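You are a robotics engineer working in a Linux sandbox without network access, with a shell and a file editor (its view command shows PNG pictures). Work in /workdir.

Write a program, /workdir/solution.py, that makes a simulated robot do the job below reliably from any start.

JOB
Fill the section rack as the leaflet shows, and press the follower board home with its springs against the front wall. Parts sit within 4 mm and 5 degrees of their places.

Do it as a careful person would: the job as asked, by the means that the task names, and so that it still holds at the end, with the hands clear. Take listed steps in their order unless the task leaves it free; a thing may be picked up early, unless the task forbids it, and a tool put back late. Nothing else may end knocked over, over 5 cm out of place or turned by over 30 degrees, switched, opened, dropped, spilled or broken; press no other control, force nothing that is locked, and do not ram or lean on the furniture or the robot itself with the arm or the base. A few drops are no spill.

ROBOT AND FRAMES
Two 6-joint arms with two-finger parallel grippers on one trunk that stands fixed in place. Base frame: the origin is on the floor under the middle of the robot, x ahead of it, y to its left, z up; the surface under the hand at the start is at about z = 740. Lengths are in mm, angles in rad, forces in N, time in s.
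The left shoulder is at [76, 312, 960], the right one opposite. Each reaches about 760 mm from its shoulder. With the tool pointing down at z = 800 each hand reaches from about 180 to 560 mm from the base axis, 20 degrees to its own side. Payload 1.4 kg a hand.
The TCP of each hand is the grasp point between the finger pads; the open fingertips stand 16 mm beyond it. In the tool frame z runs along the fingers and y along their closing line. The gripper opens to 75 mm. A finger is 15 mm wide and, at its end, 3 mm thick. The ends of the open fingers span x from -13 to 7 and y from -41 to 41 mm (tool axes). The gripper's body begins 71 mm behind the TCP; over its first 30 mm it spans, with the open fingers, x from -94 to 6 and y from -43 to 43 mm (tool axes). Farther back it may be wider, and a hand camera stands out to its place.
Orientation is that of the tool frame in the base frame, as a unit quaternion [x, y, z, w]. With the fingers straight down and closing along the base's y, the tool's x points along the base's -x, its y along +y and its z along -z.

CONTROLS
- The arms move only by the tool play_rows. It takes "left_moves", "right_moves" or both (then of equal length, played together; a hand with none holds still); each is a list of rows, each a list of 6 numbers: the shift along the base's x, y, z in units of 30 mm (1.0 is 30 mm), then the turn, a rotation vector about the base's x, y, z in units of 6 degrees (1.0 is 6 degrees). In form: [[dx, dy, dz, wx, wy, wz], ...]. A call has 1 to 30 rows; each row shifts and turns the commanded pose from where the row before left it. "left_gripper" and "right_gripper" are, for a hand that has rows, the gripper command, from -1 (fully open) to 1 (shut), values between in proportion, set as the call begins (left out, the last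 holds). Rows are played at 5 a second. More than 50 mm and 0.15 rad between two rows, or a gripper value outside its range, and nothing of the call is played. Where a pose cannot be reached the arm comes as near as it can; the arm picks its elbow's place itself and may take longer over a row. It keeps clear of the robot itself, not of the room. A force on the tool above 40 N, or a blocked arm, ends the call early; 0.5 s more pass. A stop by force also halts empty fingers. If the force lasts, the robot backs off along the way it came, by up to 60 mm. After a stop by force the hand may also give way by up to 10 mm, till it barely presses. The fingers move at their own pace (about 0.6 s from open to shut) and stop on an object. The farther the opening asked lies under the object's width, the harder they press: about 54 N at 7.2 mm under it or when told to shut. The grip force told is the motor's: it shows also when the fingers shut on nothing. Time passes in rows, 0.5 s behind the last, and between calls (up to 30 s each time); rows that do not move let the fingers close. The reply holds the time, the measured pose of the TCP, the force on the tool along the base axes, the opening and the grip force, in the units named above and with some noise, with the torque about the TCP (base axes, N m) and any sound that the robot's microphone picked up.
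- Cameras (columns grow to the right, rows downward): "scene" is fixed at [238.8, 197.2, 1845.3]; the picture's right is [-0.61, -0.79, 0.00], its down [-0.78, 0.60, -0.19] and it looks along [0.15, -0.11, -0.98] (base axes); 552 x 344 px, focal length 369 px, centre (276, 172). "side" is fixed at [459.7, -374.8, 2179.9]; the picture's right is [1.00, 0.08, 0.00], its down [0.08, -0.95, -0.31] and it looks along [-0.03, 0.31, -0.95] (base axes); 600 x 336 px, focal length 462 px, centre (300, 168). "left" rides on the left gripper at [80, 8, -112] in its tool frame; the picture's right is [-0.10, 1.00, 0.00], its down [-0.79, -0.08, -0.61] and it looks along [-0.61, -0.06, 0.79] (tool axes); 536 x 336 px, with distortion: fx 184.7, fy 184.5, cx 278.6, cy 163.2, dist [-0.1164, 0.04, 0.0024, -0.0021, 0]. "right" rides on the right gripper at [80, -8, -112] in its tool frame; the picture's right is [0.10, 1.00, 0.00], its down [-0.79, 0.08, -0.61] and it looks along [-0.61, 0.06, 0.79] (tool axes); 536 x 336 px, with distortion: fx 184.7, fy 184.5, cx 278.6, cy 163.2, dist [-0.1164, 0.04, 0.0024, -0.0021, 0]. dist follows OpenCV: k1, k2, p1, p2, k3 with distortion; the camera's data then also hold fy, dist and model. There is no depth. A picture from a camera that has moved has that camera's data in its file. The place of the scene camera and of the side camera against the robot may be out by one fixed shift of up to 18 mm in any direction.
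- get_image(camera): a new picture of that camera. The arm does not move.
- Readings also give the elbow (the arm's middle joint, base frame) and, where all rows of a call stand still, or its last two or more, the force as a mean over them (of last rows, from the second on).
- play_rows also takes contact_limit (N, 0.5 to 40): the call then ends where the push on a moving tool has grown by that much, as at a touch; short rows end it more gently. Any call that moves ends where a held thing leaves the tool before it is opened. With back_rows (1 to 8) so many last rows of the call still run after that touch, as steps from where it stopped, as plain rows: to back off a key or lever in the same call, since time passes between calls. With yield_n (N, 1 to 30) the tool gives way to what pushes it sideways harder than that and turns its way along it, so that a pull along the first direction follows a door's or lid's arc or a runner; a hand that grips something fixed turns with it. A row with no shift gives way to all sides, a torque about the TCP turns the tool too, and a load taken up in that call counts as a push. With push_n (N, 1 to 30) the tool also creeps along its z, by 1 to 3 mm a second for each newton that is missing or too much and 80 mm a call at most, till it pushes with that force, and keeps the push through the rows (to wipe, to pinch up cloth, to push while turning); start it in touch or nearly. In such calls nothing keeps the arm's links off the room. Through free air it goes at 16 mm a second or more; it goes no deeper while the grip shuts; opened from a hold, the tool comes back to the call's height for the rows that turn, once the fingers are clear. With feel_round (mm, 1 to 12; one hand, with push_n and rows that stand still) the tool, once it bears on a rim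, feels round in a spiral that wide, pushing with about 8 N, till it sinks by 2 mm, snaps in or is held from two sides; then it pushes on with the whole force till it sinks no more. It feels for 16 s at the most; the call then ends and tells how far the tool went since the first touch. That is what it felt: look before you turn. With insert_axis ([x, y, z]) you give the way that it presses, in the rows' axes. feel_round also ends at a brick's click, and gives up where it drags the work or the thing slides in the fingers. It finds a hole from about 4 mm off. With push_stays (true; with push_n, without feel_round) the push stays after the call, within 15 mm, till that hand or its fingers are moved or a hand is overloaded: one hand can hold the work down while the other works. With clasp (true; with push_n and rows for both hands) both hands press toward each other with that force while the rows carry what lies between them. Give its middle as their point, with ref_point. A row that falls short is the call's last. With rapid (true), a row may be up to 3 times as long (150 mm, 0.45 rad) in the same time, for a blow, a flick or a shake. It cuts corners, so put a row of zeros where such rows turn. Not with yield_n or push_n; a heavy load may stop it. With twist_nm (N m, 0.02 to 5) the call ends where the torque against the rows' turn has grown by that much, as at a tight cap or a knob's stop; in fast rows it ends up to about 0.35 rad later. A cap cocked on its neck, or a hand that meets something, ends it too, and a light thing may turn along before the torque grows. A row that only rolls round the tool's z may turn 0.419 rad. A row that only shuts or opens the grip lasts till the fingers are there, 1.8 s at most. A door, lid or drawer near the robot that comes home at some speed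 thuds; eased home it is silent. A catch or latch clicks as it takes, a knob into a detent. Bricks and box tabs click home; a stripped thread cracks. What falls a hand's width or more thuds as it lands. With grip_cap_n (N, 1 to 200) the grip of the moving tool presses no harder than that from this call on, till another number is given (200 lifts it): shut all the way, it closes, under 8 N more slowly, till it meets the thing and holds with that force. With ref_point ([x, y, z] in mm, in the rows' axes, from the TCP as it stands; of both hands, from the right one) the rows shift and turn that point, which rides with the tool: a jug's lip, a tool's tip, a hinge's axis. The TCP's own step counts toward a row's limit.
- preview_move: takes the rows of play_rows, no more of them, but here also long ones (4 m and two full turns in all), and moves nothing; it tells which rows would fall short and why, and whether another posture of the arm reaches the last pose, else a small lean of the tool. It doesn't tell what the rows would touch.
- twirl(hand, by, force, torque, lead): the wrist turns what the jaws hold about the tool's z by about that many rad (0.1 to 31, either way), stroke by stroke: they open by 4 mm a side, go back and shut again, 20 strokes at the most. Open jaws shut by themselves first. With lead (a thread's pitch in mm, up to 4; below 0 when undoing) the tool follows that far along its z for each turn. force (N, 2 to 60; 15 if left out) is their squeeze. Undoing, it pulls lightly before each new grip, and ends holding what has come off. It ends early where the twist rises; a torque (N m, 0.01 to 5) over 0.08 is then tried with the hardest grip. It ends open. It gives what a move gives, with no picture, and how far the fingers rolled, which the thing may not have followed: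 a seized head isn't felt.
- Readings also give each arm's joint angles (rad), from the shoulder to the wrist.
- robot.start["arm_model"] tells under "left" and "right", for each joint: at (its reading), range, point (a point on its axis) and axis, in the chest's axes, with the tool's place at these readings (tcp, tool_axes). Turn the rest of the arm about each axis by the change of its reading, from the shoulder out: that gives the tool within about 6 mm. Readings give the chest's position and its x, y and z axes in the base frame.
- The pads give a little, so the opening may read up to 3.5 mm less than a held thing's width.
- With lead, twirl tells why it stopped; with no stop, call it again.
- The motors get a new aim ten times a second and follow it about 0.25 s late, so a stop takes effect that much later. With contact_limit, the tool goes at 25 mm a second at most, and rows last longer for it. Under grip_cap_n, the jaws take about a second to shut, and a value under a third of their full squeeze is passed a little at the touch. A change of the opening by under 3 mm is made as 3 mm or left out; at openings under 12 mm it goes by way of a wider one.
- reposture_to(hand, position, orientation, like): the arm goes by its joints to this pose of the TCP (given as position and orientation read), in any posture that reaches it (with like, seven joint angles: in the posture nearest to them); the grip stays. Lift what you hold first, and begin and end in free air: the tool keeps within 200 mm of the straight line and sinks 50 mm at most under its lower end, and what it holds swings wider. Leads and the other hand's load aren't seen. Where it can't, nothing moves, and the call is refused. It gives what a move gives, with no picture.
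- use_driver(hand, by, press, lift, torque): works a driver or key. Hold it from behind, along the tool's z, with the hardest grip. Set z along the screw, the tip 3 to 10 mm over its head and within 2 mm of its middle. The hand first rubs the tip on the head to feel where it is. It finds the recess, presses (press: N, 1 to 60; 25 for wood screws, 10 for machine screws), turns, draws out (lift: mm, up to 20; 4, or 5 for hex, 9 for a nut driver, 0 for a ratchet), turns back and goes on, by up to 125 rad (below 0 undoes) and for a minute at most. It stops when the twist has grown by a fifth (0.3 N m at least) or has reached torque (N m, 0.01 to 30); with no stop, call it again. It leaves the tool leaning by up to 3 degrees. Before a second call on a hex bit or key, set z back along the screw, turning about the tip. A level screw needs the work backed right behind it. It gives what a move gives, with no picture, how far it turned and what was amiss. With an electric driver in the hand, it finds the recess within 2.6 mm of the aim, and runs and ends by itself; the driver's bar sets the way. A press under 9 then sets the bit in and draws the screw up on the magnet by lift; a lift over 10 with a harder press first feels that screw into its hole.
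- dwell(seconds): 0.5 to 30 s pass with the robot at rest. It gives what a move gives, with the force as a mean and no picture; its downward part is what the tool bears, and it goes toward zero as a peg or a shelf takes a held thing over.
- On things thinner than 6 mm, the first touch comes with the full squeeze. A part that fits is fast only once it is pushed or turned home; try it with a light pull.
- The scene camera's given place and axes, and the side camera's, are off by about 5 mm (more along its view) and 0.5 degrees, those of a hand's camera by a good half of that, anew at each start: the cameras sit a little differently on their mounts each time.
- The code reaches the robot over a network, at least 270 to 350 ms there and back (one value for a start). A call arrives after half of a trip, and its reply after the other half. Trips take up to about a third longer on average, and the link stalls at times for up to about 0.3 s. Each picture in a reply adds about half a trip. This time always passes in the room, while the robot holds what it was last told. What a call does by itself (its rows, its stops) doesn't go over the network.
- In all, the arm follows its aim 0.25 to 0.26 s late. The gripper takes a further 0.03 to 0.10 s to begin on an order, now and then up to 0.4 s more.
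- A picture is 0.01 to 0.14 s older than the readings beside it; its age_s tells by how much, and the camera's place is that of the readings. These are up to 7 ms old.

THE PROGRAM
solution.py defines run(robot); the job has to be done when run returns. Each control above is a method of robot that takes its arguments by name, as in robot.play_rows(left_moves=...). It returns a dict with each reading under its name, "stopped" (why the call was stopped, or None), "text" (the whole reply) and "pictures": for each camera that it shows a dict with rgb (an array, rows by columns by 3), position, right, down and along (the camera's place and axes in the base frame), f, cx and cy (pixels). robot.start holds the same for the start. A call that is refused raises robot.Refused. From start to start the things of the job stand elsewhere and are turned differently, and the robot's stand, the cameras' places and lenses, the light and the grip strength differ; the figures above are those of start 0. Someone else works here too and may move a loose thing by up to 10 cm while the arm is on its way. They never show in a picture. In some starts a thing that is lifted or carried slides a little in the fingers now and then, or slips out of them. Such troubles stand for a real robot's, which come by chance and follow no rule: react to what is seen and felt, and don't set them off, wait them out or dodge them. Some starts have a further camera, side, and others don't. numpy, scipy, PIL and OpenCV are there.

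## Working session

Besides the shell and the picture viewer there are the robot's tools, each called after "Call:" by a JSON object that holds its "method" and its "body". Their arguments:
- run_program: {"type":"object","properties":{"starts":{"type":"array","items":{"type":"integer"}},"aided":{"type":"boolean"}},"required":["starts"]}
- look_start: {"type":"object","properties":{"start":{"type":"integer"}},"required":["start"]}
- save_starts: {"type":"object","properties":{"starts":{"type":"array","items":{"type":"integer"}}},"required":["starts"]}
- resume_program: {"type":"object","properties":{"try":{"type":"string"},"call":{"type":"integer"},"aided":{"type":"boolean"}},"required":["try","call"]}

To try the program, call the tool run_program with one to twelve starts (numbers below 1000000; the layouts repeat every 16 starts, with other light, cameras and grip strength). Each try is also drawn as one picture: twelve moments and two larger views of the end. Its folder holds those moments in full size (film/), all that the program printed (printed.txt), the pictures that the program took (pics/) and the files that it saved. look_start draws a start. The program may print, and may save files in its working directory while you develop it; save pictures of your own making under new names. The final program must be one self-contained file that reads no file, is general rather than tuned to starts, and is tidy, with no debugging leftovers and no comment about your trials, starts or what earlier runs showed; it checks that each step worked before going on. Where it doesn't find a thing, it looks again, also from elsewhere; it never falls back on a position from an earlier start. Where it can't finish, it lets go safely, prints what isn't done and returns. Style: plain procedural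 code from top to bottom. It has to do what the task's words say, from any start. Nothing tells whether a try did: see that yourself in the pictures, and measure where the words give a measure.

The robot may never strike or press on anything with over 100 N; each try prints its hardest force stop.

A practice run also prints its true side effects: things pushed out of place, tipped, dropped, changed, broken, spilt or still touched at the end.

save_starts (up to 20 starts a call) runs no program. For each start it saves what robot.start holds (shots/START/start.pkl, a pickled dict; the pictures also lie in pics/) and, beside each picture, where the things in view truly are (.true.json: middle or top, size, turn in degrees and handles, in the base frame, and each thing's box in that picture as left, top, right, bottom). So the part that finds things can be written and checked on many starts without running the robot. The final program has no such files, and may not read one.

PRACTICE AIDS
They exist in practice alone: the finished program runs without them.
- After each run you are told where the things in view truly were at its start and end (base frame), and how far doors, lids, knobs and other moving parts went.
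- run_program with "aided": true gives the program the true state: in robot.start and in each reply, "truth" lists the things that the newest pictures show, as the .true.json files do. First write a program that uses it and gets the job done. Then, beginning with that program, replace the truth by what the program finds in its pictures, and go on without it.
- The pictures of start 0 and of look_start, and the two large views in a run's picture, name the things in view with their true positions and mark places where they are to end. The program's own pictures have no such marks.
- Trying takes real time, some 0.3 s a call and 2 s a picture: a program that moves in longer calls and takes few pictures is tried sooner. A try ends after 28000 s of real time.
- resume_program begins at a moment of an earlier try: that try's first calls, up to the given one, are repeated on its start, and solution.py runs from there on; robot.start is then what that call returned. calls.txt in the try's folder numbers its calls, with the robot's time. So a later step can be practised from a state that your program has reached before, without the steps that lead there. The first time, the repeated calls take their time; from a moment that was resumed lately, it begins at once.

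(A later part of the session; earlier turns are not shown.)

View /workdir/v/a.png

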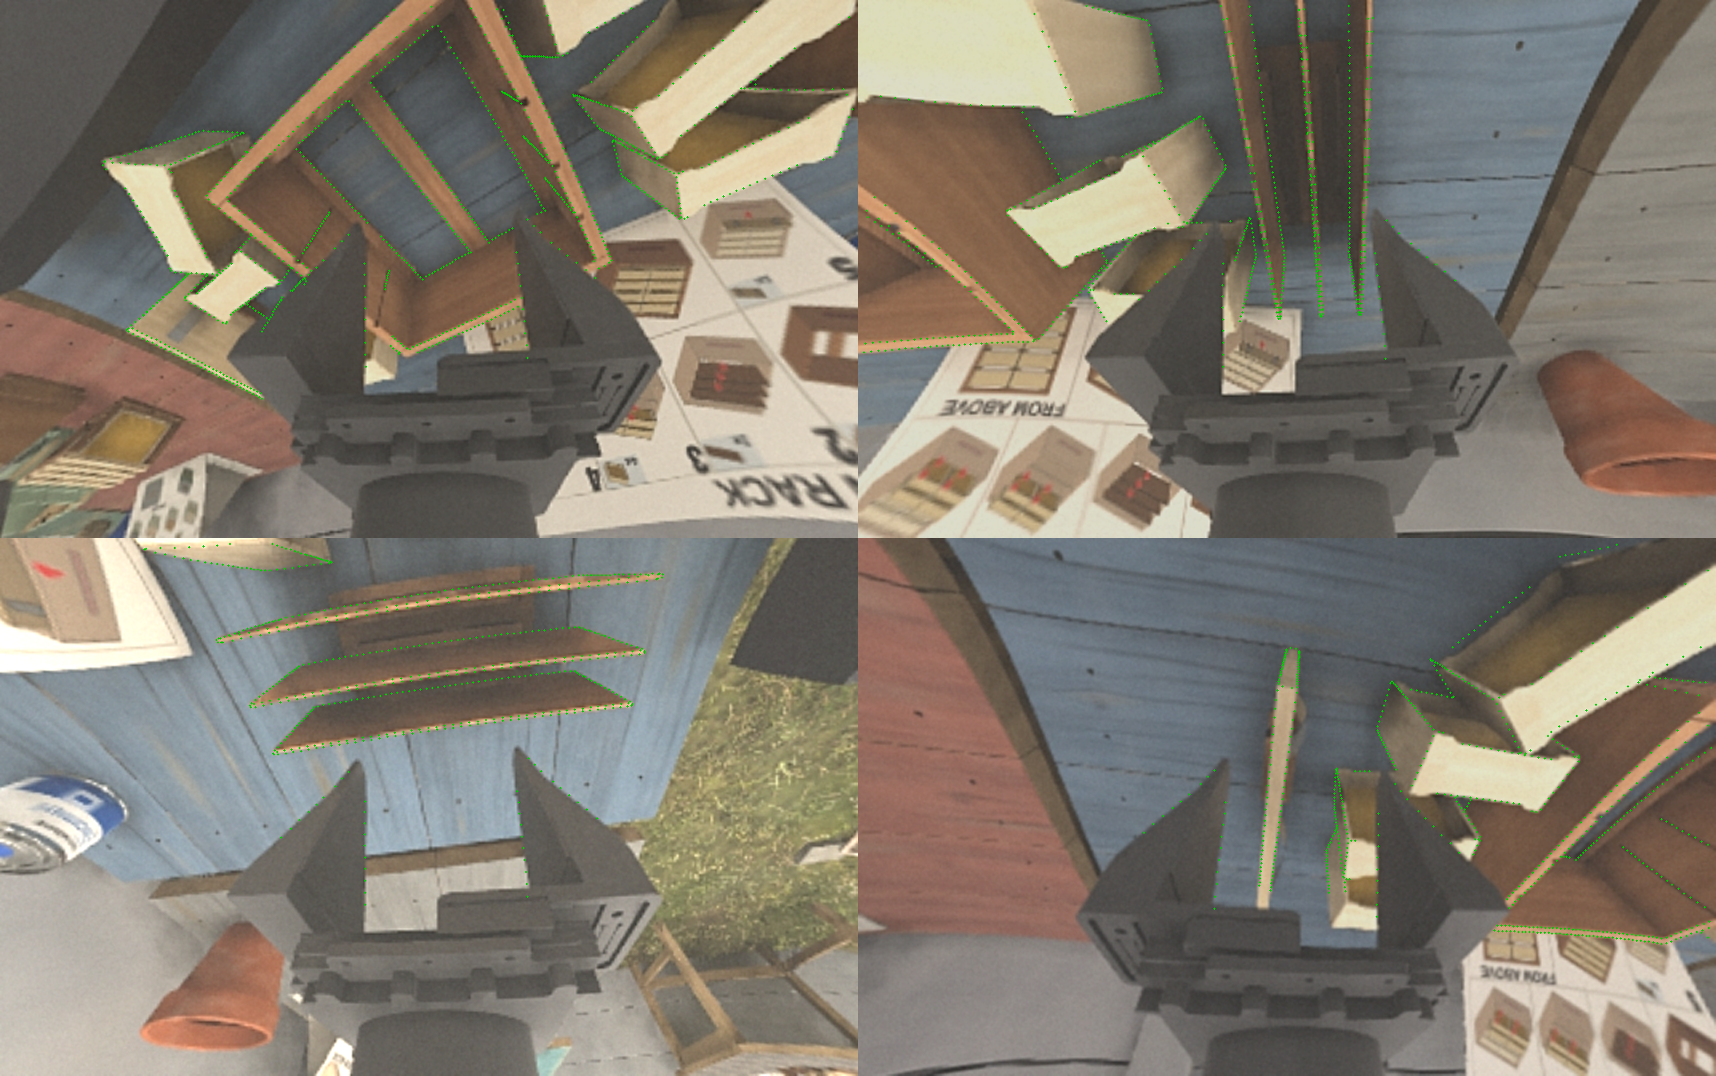

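```bash
cd /workdir && ls && wc -l src/* && cat src/10_geometry.py src/20_shapes.py
```

```text
aik.py
ba5.pkl
core.py
ex.py
fit5.pkl
kin.py
lib0.py
mont.py
pics
runs
shots
solution.py
src
start0
t1.py
t2.py
t3.py
t4.py
t5.py
t6.py
t7.py
v
vis0.py
  141 src/10_geometry.py
   84 src/20_shapes.py
  235 src/30_vision.py
  113 src/40_motion.py
   34 src/dbg.py
  607 total
import cv2
import numpy as np
from scipy.spatial.transform import Rotation

HANDS = ('left', 'right')
TABLE = 740.0
DOWN = np.diag([-1.0, 1.0, -1.0, 1.0])


# ---------------------------------------------------------------- poses

def pose(R=np.eye(3), p=(0, 0, 0)):
    M = np.eye(4)
    M[:3, :3], M[:3, 3] = R, p
    return M


def shift(x=0.0, y=0.0, z=0.0):
    return pose(p=(x, y, z))


def twist(v):
    """Pose from a shift (mm) and a rotation vector (rad)."""
    return pose(cv2.Rodrigues(np.array(v[3:], float))[0], v[:3])


def turn(x=0.0, y=0.0, z=0.0):
    """Pose from a rotation vector in degrees."""
    return twist(np.r_[0, 0, 0, np.radians([x, y, z])])


def untwist(M):
    return np.r_[M[:3, 3], Rotation.from_matrix(M[:3, :3]).as_rotvec()]


def inverse(M):
    return pose(M[:3, :3].T, -M[:3, :3].T @ M[:3, 3])


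def apply(M, points):
    return np.asarray(points, float) @ np.swapaxes(M[..., :3, :3], -1, -2) + M[..., None, :3, 3]


def yaw_of(M):
    return np.degrees(np.arctan2(M[1, 0], M[0, 0]))


def tilt_of(M):
    return np.degrees(np.arccos(np.clip(M[2, 2], -1, 1)))


def between(A, B, step=10.0):
    """Poses on the straight way from A to B, without A."""
    v = untwist(inverse(A) @ B)
    n = int(max(np.linalg.norm(v[:3]), 200 * np.linalg.norm(v[3:])) / step) + 1
    return np.array([A @ twist(v * k / n) for k in range(1, n + 1)])


# ---------------------------------------------------------------- arms

SIDE = {'left': 1, 'right': -1}
Q_LOW = np.array([-2.583, -1.536, 0.035, -1.536, 0.035, -2.059])
Q_HIGH = np.array([3.019, 2.059, 3.054, 1.536, 3.107, 2.059])
UPPER_ARM, FOREARM, FOREARM_BEND = 264.0, np.hypot(245, 60), np.arctan2(60, 245)
WRIST_LINK, WRIST_TO_TCP = 74.0, np.array([44.0, 0.0, 166.35])


def shoulder(hand):
    return np.array([60.0, 300.0 * SIDE[hand], 960.0])


def forward(hand, q):
    """Tool poses for joint angles (..., 6)."""
    s, q = SIDE[hand], np.asarray(q, float)
    heading, fore = -s * q[..., 0], q[..., 1] + q[..., 2] - FOREARM_BEND
    lean = np.pi - q[..., 1] - q[..., 2] - q[..., 3]
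    r = 20 + UPPER_ARM * np.sin(q[..., 1]) + FOREARM * np.sin(fore) + WRIST_LINK * np.sin(lean)
    z = UPPER_ARM * np.cos(q[..., 1]) + FOREARM * np.cos(fore) - WRIST_LINK * np.cos(lean)
    angles = np.stack([heading, -lean, s * (q[..., 4] - np.pi / 2)], -1).reshape(-1, 3)
    roll = np.outer(s * q[..., 5], [0, 0, 1])
    R = (Rotation.from_euler('ZYX', angles) * Rotation.from_rotvec(roll)).as_matrix()
    M = np.zeros(q.shape[:-1] + (4, 4))
    M[..., :3, :3] = R.reshape(q.shape[:-1] + (3, 3)) @ DOWN[:3, :3]
    M[..., :3, 3] = (np.stack([r * np.cos(heading), r * np.sin(heading), z], -1)
                     + shoulder(hand) + M[..., :3, :3] @ WRIST_TO_TCP)
    M[..., 3, 3] = 1
    return M


def backward(hand, M):
    """Joint angles for tool poses (..., 4, 4); the elbow is past its end where they are too far."""
    s, R = SIDE[hand], M[..., :3, :3]
    w = M[..., :3, 3] - R @ WRIST_TO_TCP - shoulder(hand)
    heading = np.arctan2(w[..., 1], w[..., 0])
    c, n, d = np.cos(heading), np.sin(heading), R[..., 2]
    lean = np.arctan2(d[..., 0] * c + d[..., 1] * n, -d[..., 2])
    r = np.hypot(w[..., 0], w[..., 1]) - 20 - WRIST_LINK * np.sin(lean)
    z = w[..., 2] + WRIST_LINK * np.cos(lean)
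    bend = np.arccos(np.clip((r * r + z * z - UPPER_ARM ** 2 - FOREARM ** 2) / (2 * UPPER_ARM * FOREARM), -1, 1))
    q2 = np.arctan2(r, z) - np.arctan2(FOREARM * np.sin(bend), UPPER_ARM + FOREARM * np.cos(bend))
    q3 = np.where(bend > 0.2, bend + FOREARM_BEND, -1.0)
    q4 = np.pi - lean - q2 - bend - FOREARM_BEND
    q5 = np.pi / 2 + s * np.arcsin(np.clip(d[..., 1] * c - d[..., 0] * n, -1, 1))
    x0 = np.stack([-np.cos(lean) * c, -np.cos(lean) * n, -np.sin(lean)], -1)
    q6 = -s * np.arctan2((np.cross(x0, R[..., 0]) * d).sum(-1), (x0 * R[..., 0]).sum(-1))
    return np.stack([-s * heading, q2, q3, q4, q5, q6], -1)


def slack(q):
    """How far (rad) the joints are from their nearest end."""
    return np.minimum(q - Q_LOW, Q_HIGH - q).min(-1)


def loads(q):
    """The arm's own weight on shoulder, elbow and wrist, each about 1 when stretched out."""
    upper, fore, hand = np.sin(q[..., 1]), np.sin(q[..., 1] + q[..., 2] - 0.15), np.sin(q[..., 1:4].sum(-1))
    return np.stack([0.55 * upper + 0.4 * fore + 0.1 * hand, 0.8 * fore + 0.25 * hand, hand], -1)


# An arm's calibration: where the hand truly is, against what the motors read.
OFFSET, SAG, BASE, MOUNT, TRIM = slice(0, 6), slice(6, 9), slice(9, 12), slice(12, 18), slice(18, 24)
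TRIM_SPREAD = np.r_[[0.6] * 3, np.radians([0.3] * 3)]
ARM_SPREAD = np.r_[np.radians([0.5, 1.0, 1.2, 3.5, 2.5, 3.0]), np.radians([0.5] * 3), [14, 12, 5],
                   [3.0] * 3, np.radians([0.35] * 3), TRIM_SPREAD]


def joint_error(cal, q):
    error = np.zeros_like(q) + cal[OFFSET]
    error[..., 1:4] += cal[SAG] * (loads(q) - [0.6, 0.7, 0.0])
    return error


def true_tool(hand, cal, q):
    return pose(p=cal[BASE]) @ forward(hand, q + joint_error(cal, q)) @ twist(cal[TRIM])


def joints_for(hand, cal, M):
    """Motor angles that put the tool truly at M."""
    q = backward(hand, pose(p=-cal[BASE]) @ M @ inverse(twist(cal[TRIM])))
    return q - joint_error(cal, q - cal[OFFSET])


# ---------------------------------------------------------------- shapes
# Each thing has its origin in the middle of its foot, x along its length and z up.
# The rack's x runs along the separators and its front wall is at -y.

RACK_HEIGHT, RACK_FLOOR, RACK_INNER = 116.0, 6.0, (109.0, 114.0)
SLOTS = (62.4, 11.0, -40.4)
HALF = {'rack': (121, 125), 'section': (54, 24), 'separator': (113, 1), 'follower': (108, 5)}
HEIGHT = {'rack': RACK_HEIGHT, 'section': 108.0, 'separator': 88.0, 'follower': 108.0}
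FOOT = {'rack': TABLE, 'section': TABLE, 'separator': TABLE + 8, 'follower': TABLE + 8}
NOTCH = 19.3
PLAIN, TOP, GROOVE = 0, 1, 2

# A finger from its tip back: z, thickness and the x of its slanted edge, in the tool frame.
FINGER = np.array([(16, 2.5, -3), (0, 6.5, -9), (-20, 12.5, -25), (-40, 20.5, -43), (-52, 24, -60), (-62, 24, -94)])


def box(x0, x1, y0, y1, z0, z1):
    return [(x0, y0, z0), (x1, y1, z1)]


def outline(x, y, z, style):
    """A level rectangle, run so that its inside lies to the left."""
    c = [(-x, -y, z), (x, -y, z), (x, y, z), (-x, y, z)]
    return [(c[k], c[(k + 1) % 4], style) for k in range(4)]


def shape_of(kind):
    """Edges (from, to, style) and solid boxes of a thing."""
    if kind == 'fingers':
        edges = []
        for s in (-1, 1):
            edges += [((6.5, s * 42.0, 7), (6.5, s * 46.5, -10), PLAIN),
                      ((6.5, s * 47.5, -13), (6.5, s * 58.5, -41), PLAIN),
                      ((-7, s * 37.5, 2), (-42, s * 37.5, -40), PLAIN)]
        return edges, []
    (x, y), h = HALF[kind], HEIGHT[kind]
    edges = outline(x, y, 0, PLAIN) + [((s * x, t * y, 0), (s * x, t * y, h), PLAIN) for s in (-1, 1) for t in (-1, 1)]
    boxes = [box(-x, x, -y, y, 0, h)]
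    if kind == 'rack':
        a, b = RACK_INNER
        edges += outline(x, y, h, TOP) + [(q, p, style) for p, q, style in outline(a, b, h, TOP)]
        boxes = [box(-x, -a, -y, y, 0, h), box(a, x, -y, y, 0, h), box(-a, a, -y, -b, 0, h), box(-a, a, b, y, 0, h),
                 box(-14, 14, -b, b, 0, RACK_FLOOR), box(-a, -93, -b, b, 0, RACK_FLOOR), box(93, a, -b, b, 0, RACK_FLOOR)]
        for s in (-1, 1):
            edges += [((s * 14, -s * b, RACK_FLOOR), (s * 14, s * b, RACK_FLOOR), TOP),
                      ((s * 93, s * b, RACK_FLOOR), (s * 93, -s * b, RACK_FLOOR), TOP),
                      ((16, s * b, 0), (91, s * b, 0), PLAIN), ((-16, s * b, 0), (-91, s * b, 0), PLAIN)]
            edges += [((s * a, slot, 22), (s * a, slot, h - 8), GROOVE) for slot in SLOTS]
    elif kind == 'section':
        edges = [e for e in edges if e[0][0] == e[1][0]]
        boxes = [box(-x, x, -NOTCH, NOTCH, 0, h), box(-x, -46, -y, y, 0, h), box(46, x, -y, y, 0, h)]
        for s in (-1, 1):
            edges += [((s * x, -s * y, h), (s * x, s * y, h), TOP),
                      ((s * 36, s * NOTCH, h), (-s * 36, s * NOTCH, h), TOP),
                      ((s * 53, s * y, h), (s * 47, s * y, h), TOP), ((-s * 47, s * y, h), (-s * 53, s * y, h), TOP),
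                      ((s * 36, s * NOTCH, 0), (-s * 36, s * NOTCH, 0), PLAIN)]
    else:
        edges += outline(x, y, h, TOP)
    return edges, boxes


def sampled(kind, step=5.0):
    """Points along the edges of a thing with their directions and styles, and its boxes."""
    edges, boxes = shape_of(kind)
    points, along, styles, numbers = [], [], [], []
    for number, (p, q, style) in enumerate(edges):
        d = np.subtract(q, p)
        n = max(2, int(np.linalg.norm(d) / step))
        points += [p + d * (k + 0.5) / n for k in range(n)]
        along += [d / np.linalg.norm(d)] * n
        styles += [style] * n
        numbers += [number] * n
    return {'points': np.array(points), 'along': np.array(along), 'style': np.array(styles),
            'edge': np.array(numbers), 'boxes': np.array(boxes, float).reshape(-1, 2, 3)}


SHAPES = {kind: sampled(kind) for kind in ('rack', 'section', 'separator', 'follower', 'fingers')}


def finger_points(side, opening):
    return np.array([(x, side * (opening / 2 + y), z) for z, thick, back in FINGER
                     for x in (back, 7) for y in (0, thick)], float)
```

```bash
cd /workdir && cat src/30_vision.py src/40_motion.py
```

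```text
# ---------------------------------------------------------------- pictures

def project(view, X):
    """Pixels of points in the camera's frame, and their derivatives by those points."""
    z = np.maximum(X[:, 2], 1.0)
    x, y = X[:, 0] / z, X[:, 1] / z
    k1, k2, p1, p2, k3 = view['dist']
    r2 = np.minimum(x * x + y * y, 9.0)
    g, dg = 1 + r2 * (k1 + r2 * (k2 + r2 * k3)), 2 * (k1 + r2 * (2 * k2 + 3 * r2 * k3))
    uv = np.c_[x * g + 2 * p1 * x * y + p2 * (r2 + 2 * x * x), y * g + p1 * (r2 + 2 * y * y) + 2 * p2 * x * y]
    a, b, c = g + dg * x * x, dg * x * y, g + dg * y * y
    D = np.stack([np.c_[a, b, -a * x - b * y], np.c_[b, c, -b * x - c * y]], 1) / z[:, None, None]
    return uv * view['focal'] + view['centre'], D * view['focal'][:, None]


def camera_of(picture):
    axes = np.array([picture['right'], picture['down'], picture['along']]).T
    return pose(Rotation.from_matrix(axes).as_matrix(), picture['position'])


def make_view(W, hand, picture, joints, opening):
    """A hand camera's picture with the pixels that its own gripper leaves free."""
    joints = dict(joints)
    joints[hand] = backward(hand, camera_of(picture) @ inverse(W['mount'][hand]))
    view = {'hand': hand, 'joints': joints, 'opening': opening, 'rgb': picture['rgb'],
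            'dist': picture.get('dist', np.zeros(5)),
            'focal': np.array([picture['f'], picture.get('fy', picture['f'])]),
            'centre': np.array([picture['cx'], picture['cy']]) - 0.5}
    smooth = cv2.GaussianBlur(picture['rgb'].astype(np.float32), (0, 0), 0.6)
    view['image'] = np.sqrt(smooth * (200 / np.percentile(smooth, 97)) + 4) * 16
    free = np.ones(smooth.shape[:2], np.uint8)
    body = [(x, y, z) for x in (-40, 8) for y, z in ((-46, -62), (46, -62), (-46, -125), (46, -125))]
    to_camera = inverse(W['mount'][hand] @ twist(W['cal'][hand][MOUNT]))
    for points in (finger_points(-1, opening), finger_points(1, opening), body):
        uv = project(view, apply(to_camera, points))[0]
        cv2.fillConvexPoly(free, cv2.convexHull(np.round(uv).astype(np.int32)), 0)
    view['free'] = cv2.erode(free, np.ones((7, 7), np.uint8), borderValue=0)
    return view


def is_free(view, uv):
    rows, columns = view['free'].shape
    return view['free'][np.clip(uv[:, 1], 0, rows - 1).astype(int), np.clip(uv[:, 0], 0, columns - 1).astype(int)] > 0


def is_hidden(points, eye, solids):
    """Which points lie behind one of the solids (kind, pose), seen from the eye."""
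    hidden = np.zeros(len(points), bool)
    for kind, M in solids:
        back = inverse(M)
        start = apply(back, [eye])
        ray = (apply(back, points) - start + 1e-9)[:, None]
        boxes = SHAPES[kind]['boxes']
        t0, t1 = (boxes[:, 0] + 0.25 - start) / ray, (boxes[:, 1] - 0.25 - start) / ray
        enter, leave = np.minimum(t0, t1).max(2), np.maximum(t0, t1).min(2)
        hidden |= ((enter < leave) & (leave > 0) & (enter < 1)).any(1)
    return hidden


def find_edges(view, uv, normal, style, reach):
    """Offset (px) of the likeliest picture edge along each normal, and a weight for it."""
    steps = np.arange(-np.ceil(reach.max()) - 2.5, np.ceil(reach.max()) + 2.6, 0.5)
    colour = 0
    for aside in (-1.2, 0, 1.2):
        xy = uv[:, None] + normal[:, None] * steps[:, None] + aside * (normal[:, ::-1] * [1, -1])[:, None]
        xy = xy.astype(np.float32)
        colour = colour + cv2.remap(view['image'], xy[..., 0], xy[..., 1], cv2.INTER_LINEAR,
                                    borderMode=cv2.BORDER_REPLICATE) / 3
    change = colour[:, 6:-2] - colour[:, 2:-6]
    strength = np.linalg.norm(change, axis=2)
    strength = np.where((style == TOP)[:, None] & (change[..., 0] > 0), 0.2 * strength, strength)
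    groove = 1.5 * (colour[:, :-8, 0] + colour[:, 8:, 0] - 2 * colour[:, 4:-4, 0])
    strength = np.where((style == GROOVE)[:, None], np.maximum(groove, 0), strength)
    steps = steps[5:-5]
    before, here, after = strength[:, :-2], strength[:, 1:-1], strength[:, 2:]
    score = ((here >= before) & (here > after) & (np.abs(steps) <= reach[:, None])) * np.minimum(here, 40)
    score = score * np.exp(-(steps / reach[:, None]) ** 2)
    at = np.arange(len(uv)), score.argmax(1)
    fine = 0.25 * (before[at] - after[at]) / np.minimum(before[at] - 2 * here[at] + after[at], -1e-6)
    return steps[at[1]] + np.clip(fine, -0.25, 0.25), np.clip((here[at] - 6) / 16, 0, 1) * (score[at] > 0)


# ---------------------------------------------------------------- the estimate of arms and things
# One Kalman filter holds both arms' calibrations and the poses of all things. A held thing's pose is
# kept in its tool's frame.

ARM_AT = {'left': slice(0, 24), 'right': slice(24, 48)}


def spread_of(x, y, z, about_x, about_y, about_z):
    return np.r_[x, y, z, np.radians([about_x, about_y, about_z])]


def standing(kind, mm, degrees):
    """How unsure the pose of a thing is that stands on the table or in its stand."""
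    sway = {'separator': 1.5, 'follower': 0.8}.get(kind, 0.05)
    return spread_of(mm, mm, 0.1, sway, 0.05, degrees)


def forget(W, at, spread):
    W['cov'][at, :] = W['cov'][:, at] = 0
    W['cov'][at, at] = np.diag(spread ** 2)


def add_thing(W, kind, M, spread):
    n = len(W['cov'])
    W['cov'] = np.pad(W['cov'], (0, 6))
    thing = {'kind': kind, 'pose': M, 'hand': None, 'at': slice(n, n + 6), 'placed': False, 'seen': (0, 0.0)}
    forget(W, thing['at'], spread)
    W['things'].append(thing)
    return thing


def tool_of(W, hand):
    return true_tool(hand, W['cal'][hand], W['joints'][hand])


def pose_of(W, thing):
    return tool_of(W, thing['hand']) @ thing['pose'] if thing['hand'] else thing['pose']


def eye_of(W, view):
    hand = view['hand']
    cal = W['cal'][hand]
    return true_tool(hand, cal, view['joints'][hand]) @ W['mount'][hand] @ twist(cal[MOUNT])


def tool_slopes(hand, cal, q):
    """The tool's pose, and its twist in its own frame per unit of each calibration value."""
    M = true_tool(hand, cal, q)
    moved = inverse(M) @ np.array([true_tool(hand, cal + d, q) for d in np.eye(24) * 1e-5])
    return M, np.c_[moved[:, :3, 3], moved[:, 2, 1], moved[:, 0, 2], moved[:, 1, 0]].T / 1e-5


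def slopes_in(M, points, pull):
    """Change of pull . point per twist of the frame M, for points that ride in it."""
    local = pull @ M[:3, :3]
    return np.c_[local, np.cross(apply(inverse(M), points), local)]


def edge_points(W, view, things, dx):
    """The edge points of things that a view should show, with the estimate moved by dx."""
    hand = view['hand']
    cal = {h: W['cal'][h] + dx[ARM_AT[h]] for h in HANDS}
    tools = {h: tool_slopes(h, cal[h], view['joints'][h]) for h in {hand} | {t['hand'] for t in things if t['hand']}}
    eye = tools[hand][0] @ W['mount'][hand] @ twist(cal[hand][MOUNT])
    place = {}
    for t in W['things']:
        carrier = true_tool(t['hand'], cal[t['hand']], view['joints'][t['hand']]) if t['hand'] else np.eye(4)
        place[id(t)] = carrier @ t['pose'] @ twist(dx[t['at']])
    solids = [(t['kind'], place[id(t)]) for t in W['things']]
    if view['opening'] > 74:
        things = things + [{'kind': 'fingers', 'hand': hand}]
    parts = []
    for number, t in enumerate(things):
        shape, own = SHAPES[t['kind']], t['kind'] == 'fingers'
        M = tools[hand][0] if own else place[id(t)]
        points = apply(M, shape['points'])
        X = apply(inverse(eye), points)
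        uv, D = project(view, X)
        tangent = np.einsum('nij,nj->ni', D, shape['along'] @ (eye[:3, :3].T @ M[:3, :3]).T)
        length = np.linalg.norm(tangent, axis=1)
        keep = (X[:, 2] > 20) & (length > 0.15) & (own | is_free(view, uv))
        if not own:
            keep[keep] = ~is_hidden(points[keep], eye[:3, 3], solids)
        normal = tangent[keep, ::-1] * [-1, 1] / length[keep, None]
        pull = np.einsum('ni,nij->nj', normal, D[keep]) @ eye[:3, :3].T
        J = np.zeros((keep.sum(), len(dx)))
        J[:, ARM_AT[hand]] = -slopes_in(tools[hand][0], points[keep], pull) @ tools[hand][1]
        J[:, ARM_AT[hand]][:, MOUNT] = -slopes_in(eye, points[keep], pull)
        if t['hand']:
            J[:, ARM_AT[t['hand']]] += slopes_in(tools[t['hand']][0], points[keep], pull) @ tools[t['hand']][1]
        if not own:
            J[:, t['at']] = slopes_in(M, points[keep], pull)
        parts.append((uv[keep], normal, shape['style'][keep], J, np.full(len(J), number), shape['edge'][keep]))
    return [np.concatenate(column) for column in zip(*parts)]


def fit(W, views, things, dx, reaches):
    """Move the estimate until the things' edges lie on those of the views.

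    Returns the move, the new covariance, and each thing's count of points and share of matched ones."""
    prior = np.linalg.inv(W['cov'])
    for limit in reaches:
        rows = []
        for view in views:
            uv, normal, style, J, owner, edge = edge_points(W, view, things, dx)
            if len(uv):
                doubt = np.sqrt(((J @ W['cov']) * J).sum(1))
                reach = np.clip(3 * doubt + 1, 2, limit)
                offset, weight = find_edges(view, uv, normal, style, reach)
                # points of one edge share their errors
                _, group, size = np.unique(owner * 100 + edge, return_inverse=True, return_counts=True)
                rows.append((J, offset, weight, owner, reach, 1 / (0.25 + 0.06 * size[group])))
        if not rows:
            return dx, W['cov'], [(0, 0.0)] * len(things)
        J, offset, weight, owner, reach, trust = (np.concatenate(column) for column in zip(*rows))
        step = np.zeros_like(dx)
        for _ in range(4):
            w = trust * weight / (1 + ((offset - J @ step) / (reach / 3)) ** 2)
            information = prior + J.T @ (J * w[:, None])
            step = np.linalg.solve(information, J.T @ (w * offset) - prior @ dx)
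        dx = dx + step
    match = np.minimum(2 * weight, 1) * np.exp(-((offset - J @ step) / 1.0) ** 2)
    seen = [(int((owner == k).sum()), match[owner == k].sum() / max(1, (owner == k).sum())) for k in range(len(things))]
    return dx, np.linalg.inv(information), seen


def update(W, views, things, tries=1):
    """Take views of one moment into the estimate. Things that don't show where expected are left out."""
    for hand in HANDS:
        W['cal'][hand][TRIM] = 0
        forget(W, slice(ARM_AT[hand].start + TRIM.start, ARM_AT[hand].stop), TRIM_SPREAD)
    root = np.linalg.cholesky(W['cov'])
    starts = [root @ W['random'].normal(size=len(root)) * (k > 0) for k in range(tries)]
    dx, cov, seen = max((fit(W, views, things, start, (14, 9, 6, 4, 2.5, 2)) for start in starts),
                        key=lambda result: sum(count * (share - 0.3) for count, share in result[2]))
    for thing, result in zip(things, seen):
        thing['seen'] = result
    good = [t for t in things if is_seen(t)]
    if not good:
        return
    dx, cov, _ = fit(W, views, good, dx, (2.5, 2))
    W['cov'] = (cov + cov.T) / 2
    for hand in HANDS:
        W['cal'][hand] += dx[ARM_AT[hand]]
    for thing in W['things']:
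        thing['pose'] = thing['pose'] @ twist(dx[thing['at']])


def is_seen(thing):
    count, share = thing['seen']
    return count >= 15 and share > 0.45


# ---------------------------------------------------------------- moving
# A joint moves only once its command leads it by a friction band. Each move adds that lead, and
# learns from where the joint came to rest.

BAND = np.radians([0.45, 0.75, 0.55, 0.8, 0.7, 0.8])
BAND_PER_LOAD = np.radians([0.8, 0.6, 0.0])


def read(W, reply):
    W['reading'] = reply
    for hand in HANDS:
        R = Rotation.from_quat(reply[hand + '_orientation']).as_matrix()
        W['joints'][hand] = backward(hand, pose(R, reply[hand + '_position']))


def opening_of(W, hand):
    return W['reading'][hand + '_gripper_width']


def lead_for(W, hand, q, way):
    """What to add to the command of joints that go up (1), down (-1) or are to rest (0)."""
    band = BAND.copy()
    band[1:4] += BAND_PER_LOAD * np.abs(loads(q))
    down, up = W['lead'][hand]
    return way * band + np.where(way > 0, up, np.where(way < 0, down, (up + down) / 2))


def play(W, hand, commands, **options):
    """Send joint commands as rows. Returns False if the robot stopped short."""
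    rows, last = [], W['command'][hand]
    for M in forward(hand, np.clip(commands, Q_LOW + 0.004, Q_HIGH - 0.004)):
        for step in between(last, M, 29.0 if np.linalg.norm(M[:3, 3] - last[:3, 3]) < 49 else 25.0):
            turned = Rotation.from_matrix(step[:3, :3] @ last[:3, :3].T).as_rotvec(degrees=True)
            rows.append(np.r_[(step[:3, 3] - last[:3, 3]) / 30, turned / 6].tolist())
            last = step
    for first in range(0, len(rows), 30):
        reply = W['robot'].play_rows(**{hand + '_moves': rows[first:first + 30]}, **options)
        read(W, reply)
        if reply['stopped'] or 'out of reach' in reply['text']:
            print('STOP', reply['stopped'], [l for l in reply['text'].split('\n') if 'reach' in l])
            W['command'][hand] = forward(hand, W['joints'][hand])
            return False
    W['command'][hand] = last
    return True


def follow(W, hand, path, learn=True, relax=True):
    """Lead the joints along a path of motor angles, one row each."""
    start = W['joints'][hand]
    held, way, commands = start.copy(), np.zeros(6), []
    for q in path:
        moving = np.abs(q - held) > 0.0006
        way, held = np.where(moving, np.sign(q - held), way), np.where(moving, q, held)
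        commands.append(q + lead_for(W, hand, q, way))
    goal = path[-1]
    commands += [commands[-1]] * 2 + [goal + lead_for(W, hand, goal, np.zeros(6))] * relax
    done = play(W, hand, np.array(commands))
    log(W, 'follow', hand=hand, start=start, goal=goal, way=way, peak=commands[-2], end=W['joints'][hand], learn=learn, n=len(path))
    if done and learn:
        miss = np.clip(goal - W['joints'][hand], -0.01, 0.01)
        W['lead'][hand] += 0.8 * miss * [way < 0, way > 0]
    return done


def error_to(W, hand, M, point=(0, 0, 0)):
    """How far (mm) a point of the tool frame is from where it would be at M; a degree counts as 1.5 mm."""
    v = untwist(inverse(M @ shift(*point)) @ tool_of(W, hand) @ shift(*point))
    return max(np.linalg.norm(v[:3]), 1.5 * np.degrees(np.linalg.norm(v[3:])))


def go_straight(W, hand, M, step=15.0, **options):
    path = joints_for(hand, W['cal'][hand], between(tool_of(W, hand), M, step))
    if slack(path).min() < 0:
        print('out of reach', hand, np.round(M[:3, 3]))
        return False
    return follow(W, hand, path, **options)


def settle(W, hand, M, within=0.6, point=(0, 0, 0)):
    """Bring the tool to M in free air, as closely as asked."""
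    for _ in range(6):
        if error_to(W, hand, M, point) < within or not go_straight(W, hand, M):
            break
    return error_to(W, hand, M, point) < within


def joint_steps(a, b, step=0.07):
    n = int(np.abs((b - a) * [1, 1, 0.8, 0.6, 0.6, 0.5]).max() / step) + 1
    return a + (b - a) * np.arange(1, n + 1)[:, None] / n


def set_grip(W, hand, opening, force=None):
    options = {hand + '_gripper': float(np.clip(1 - opening / 37.5, -1, 1))}
    if force:
        options['grip_cap_n'] = force
    read(W, W['robot'].play_rows(**{hand + '_moves': [[0] * 6] * 5}, **options))


def snap(W, hand):
    picture = W['robot'].get_image(camera=hand)['pictures'][hand]
    return make_view(W, hand, picture, W['joints'], opening_of(W, hand))


def new_world(robot):
    W = {'robot': robot, 'joints': {}, 'things': [], 'random': np.random.default_rng(0),
         'cal': {hand: np.zeros(24) for hand in HANDS}, 'cov': np.diag(np.tile(ARM_SPREAD, 2) ** 2),
         'lead': {hand: np.zeros((2, 6)) for hand in HANDS}}
    read(W, robot.start)
    W['command'] = {hand: forward(hand, W['joints'][hand]) for hand in HANDS}
    W['mount'] = {hand: inverse(W['command'][hand]) @ camera_of(robot.start['pictures'][hand]) for hand in HANDS}
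    return W
```

```bash
cd /workdir && cat src/dbg.py core.py t7.py mont.py; ls runs shots start0 start0/pics
```

```text
# ---- development helpers
import pickle, copy, time
np.set_printoptions(suppress=True, linewidth=200, precision=2)
LOG = []
KINDS = {'section rack': 'rack', 'comb section': 'section', 'separator': 'separator', 'sprung follower board': 'follower'}
def log(W, kind, **k):
    LOG.append(dict(kind=kind, t=W['reading'].get('t'), **copy.deepcopy(k)))
def freeze(W):
    return copy.deepcopy({k: v for k, v in W.items() if k not in ('robot', 'reading', 'views')})
def save_log():
    pickle.dump(LOG, open('log.pkl', 'wb'))
def truth_things(truth):
    out = []
    for t in truth:
        if t['name'] in KINDS and abs(t['centre'][1]) < 650:
            M = shift(t['centre'][0], t['centre'][1], t['foot_top_z'][0]) @ turn(z=t['yaw'])
            if KINDS[t['name']] == 'follower': M = M @ shift(y=5.6)
            out.append((KINDS[t['name']], M))
    return out
def overlay(W, view, k=2):
    im = np.clip(view['rgb'][..., ::-1] * (220 / np.percentile(view['rgb'], 97)), 0, 255).astype(np.uint8)
    im = cv2.resize(im, None, fx=k, fy=k, interpolation=cv2.INTER_CUBIC)
    uv, n, style, J, owner, edge = edge_points(W, view, W['things'], np.zeros(len(W['cov'])))
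    for u, o in zip((uv + .5) * k - .5, owner):
        held = o < len(W['things']) and W['things'][o]['hand']
        cv2.circle(im, (int(round(u[0])), int(round(u[1]))), 1, (0, 0, 255) if held else (0, 200, 0), -1)
    return im
def show(M):
    return '%s %s' % (np.round(M[:3, 3], 1), np.round(Rotation.from_matrix(M[:3, :3]).as_euler('ZYX', degrees=True), 1))
def showv(M):
    v = untwist(M); return '%s %s' % (np.round(v[:3], 1), np.round(np.degrees(v[3:]), 1))
def showcal(W, h):
    c = W['cal'][h]; return '%s dq %s sag %s base %s mount %s %s trim %s %s' % (h[0], np.degrees(c[OFFSET]).round(1), np.degrees(c[SAG]).round(1), c[BASE].round(1), c[MOUNT][:3].round(1), np.degrees(c[MOUNT][3:]).round(1), c[TRIM][:3].round(1), np.degrees(c[TRIM][3:]).round(1))
import glob,os
for _f in sorted(glob.glob('/workdir/src/[0-9]*.py'))+['/workdir/src/dbg.py']:
    exec(compile(open(_f).read(),_f,'exec'),globals())
from mont import mont
import json,sys
class FakeRobot:
    def __init__(s,start): s.start=start
def start_of(n): return pickle.load(open(f'/workdir/shots/{n}/start.pkl','rb'))
def truth_of(n): return truth_things(json.load(open(f'/workdir/shots/{n}/pics/000_side.true.json'))['things'])
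from core import *
rng=np.random.default_rng(0)
st=start_of(5)
for h in HANDS:
    q=np.array(st[h+'_joint angles'])[[0,1,3,4,5,6]];print(forward(h,q)[:3,3]-st[h+'_position'])
    q=q+rng.normal(0,.3,(5,6));print(np.abs(backward(h,forward(h,q))-q).max())
W=new_world(FakeRobot(st))
for k,M in truth_of(5): add_thing(W,k,M,standing(k,1,1))
L=pickle.load(open('runs/004_start5/log.pkl','rb'));ims=[]
first=set()
for e in L:
    if e['kind']!='pic':continue
    h=e['c'];read(W,e['last']);v=make_view(W,h,e['r']['pictures'][h],W['joints'],75)
    t=time.time();update(W,[v],W['things'],tries=1 if h in first else 8);first.add(h)
    print(showcal(W,h),'%.1fs'%(time.time()-t),' '.join('%d'%(100*t['seen'][1]) for t in W['things'] if t['seen'][0]>15))
    ims.append(overlay(W,v))
mont([ims[i] for i in(0,13,14,17)],'v/a.png',2,.8)
import sys,cv2,numpy as np
def mont(files,out,cols=2,scale=1.0,labels=True):
    ims=[cv2.imread(f) if isinstance(f,str) else f for f in files]
    ims=[cv2.resize(i,None,fx=scale,fy=scale,interpolation=cv2.INTER_CUBIC) for i in ims]
    H=max(i.shape[0] for i in ims);W=max(i.shape[1] for i in ims)
    rows=(len(ims)+cols-1)//cols
    M=np.zeros((rows*H,cols*W,3),np.uint8)
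    for k,i in enumerate(ims):
        r,c=divmod(k,cols);M[r*H:r*H+i.shape[0],c*W:c*W+i.shape[1]]=i
        if labels and isinstance(files[k],str):
            cv2.putText(M,files[k][-34:],(c*W+3,r*H+12),0,0.45,(0,255,255),1)
    cv2.imwrite(out,M)
if __name__=='__main__':
    mont(sys.argv[4:],sys.argv[1],int(sys.argv[2]),float(sys.argv[3]))
runs:
002_start1
003_start1
004_start5
006_start4

shots:
0
1
10
100
1000
1001
101
11
12
13
14
15
16
17
18
19
2
20
21
3
4
5
5002
5003
53
6
7
70004
70005
8
9
900006
900007

start0:
pics

start0/pics:
000_left.json
000_left.png
000_right.json
000_right.png
000_scene.json
000_scene.png
000_side.json
000_side.png
```

View /workdir/start0/pics/000_scene.png

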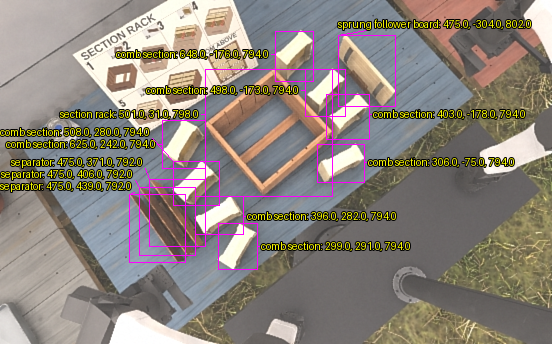

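```bash
cd /workdir && ls v pics runs/004_start5 runs/004_start5/film | head -120; cat lib0.py | head -80; cat ex.py
```

```text
pics:

runs/004_start5:
calls.txt
film
film.png
log.pkl
pics
printed.txt
solution.py

runs/004_start5/film:
00_0s.png
01_14s.png
02_27s.png
03_37s.png
04_53s.png
05_65s.png
06_85s.png
07_97s.png
08_109s.png
09_122s.png
10_137s.png
11_145s.png

v:
a.png
b.png
c.png
d.png
class Bot:
    def __init__(s,robot):
        s.r=robot; s.last=robot.start; s.log=[]
        s.a={h:arm(robot.start,h) for h in('left','right')}
        s.cmd={h:s.pose(h) for h in s.a}
    def q(s,h): return np.array(s.last[h+'_joint angles'])[J]
    def pose(s,h): return T(Rot.from_quat(s.last[h+'_orientation']).as_matrix(),s.last[h+'_position'])
    def play(s,h,path,still=2,quiet=False,**k):
        rows=[];M0=s.cmd[h]
        for M in path:
            rows.append(list((M[:3,3]-M0[:3,3])/30)+list(np.degrees(logR(M[:3,:3]@M0[:3,:3].T))/6));M0=M
        rows+=[[0]*6]*still
        for i in range(0,len(rows),30):
            r=s.r.play_rows(**{h+'_moves':rows[i:i+30]},**k); s.last=r
            bad=[l for l in r['text'].split('\n') if 'reach' in l]
            if r['stopped'] or bad:
                print('STOP',r['stopped'],bad); M0=s.pose(h);break
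        s.cmd[h]=M0
        P=s.pose(h)
        if not quiet: print(h,np.round(M0[:3,3],1),'err',np.round(P[:3,3]-M0[:3,3],1),np.round(np.degrees(logR(P[:3,:3]@M0[:3,:3].T)),1),'F',r[h+'_wrist_force'],'w',r[h+'_gripper_width'],'t',r['t'])
        s.log.append(dict(kind='move',h=h,cmd=M0,r=r))
        return r
    def line(s,h,M,step=30,**k):
        M0=s.cmd[h];d=M[:3,3]-M0[:3,3];w=logR(M[:3,:3]@M0[:3,:3].T)
        n=int(max(1,np.ceil(np.linalg.norm(d)/step),np.ceil(np.linalg.norm(w)/(0.004*step))))
        return s.play(h,[T(rot(w*t)@M0[:3,:3],M0[:3,3]+d*t) for t in np.arange(1,n+1)/n],**k)
    def joint(s,h,M,**k):
        a=s.a[h];q0=ik(a,s.cmd[h],s.q(h))[0]
        q1,e,m=ik(a,M,[0,0.5,1.3,0.9,1.57,0])
        if e>0.5 or m.min()<0.01: print('unreachable',M[:3,3],e,np.round(m,2));return None
        for n in range(1,200):
            P=[fk(a,q0+(q1-q0)*t) for t in np.arange(n+1)/n]
            if all(np.linalg.norm(A[:3,3]-B[:3,3])<35 and np.linalg.norm(logR(A[:3,:3]@B[:3,:3].T))<0.13 for A,B in zip(P,P[1:])):break
        return s.play(h,P[1:],**k)
    def pic(s,c,tag=''):
        r=s.r.get_image(camera=c); s.log.append(dict(kind='pic',c=c,r=r,last=s.last,tag=tag)); return r
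    def save(s): pickle.dump(s.log,open('log.pkl','wb'))
def run(robot):
    b=Bot(robot)
    print(robot.preview_move(left_moves=[[1,0,0,0,0,0]]*3))
    print(robot.preview_move(left_moves=[[5,0,0,0,0,0]]*3))
    # right hand shows itself, left looks
    b.joint('right',T(rz(60)@ry(-40)@DOWN,[360,-60,1000]))
    b.joint('left',T(rz(-70)@ry(-50)@DOWN,[330,110,980])); b.pic('left'); b.pic('right'); b.pic('scene')
    b.joint('right',T(rz(0)@ry(-10)@DOWN,[330,-40,980])); b.pic('left'); b.pic('scene')
    b.play('right',[b.cmd['right']]*4,right_gripper=1); b.pic('left');b.pic('right'); b.pic('scene')
    b.play('right',[b.cmd['right']]*4,right_gripper=0); b.pic('right')
    b.joint('right',T(rz(90)@DOWN,[330,0,960])); b.pic('left'); b.pic('scene')
    b.joint('left',T(rz(0)@DOWN,[200,560,950])); b.pic('scene')
    b.joint('left',T(rz(90)@DOWN,[200,560,950])); b.pic('scene')
    b.play('left',[b.cmd['left']]*4,left_gripper=1); b.pic('scene');b.pic('left')
    r=robot.reposture_to(hand='left',position=[300,400,950],orientation=[0,1,0,0]);print(r['text'][:600])
    b.last=r;b.cmd['left']=T(DOWN,[300,400,950])
    for d in(20,-40,40,-20):
        M=b.cmd['left'].copy();M[:3,3]+=d;b.line('left',M)
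    b.save()
```

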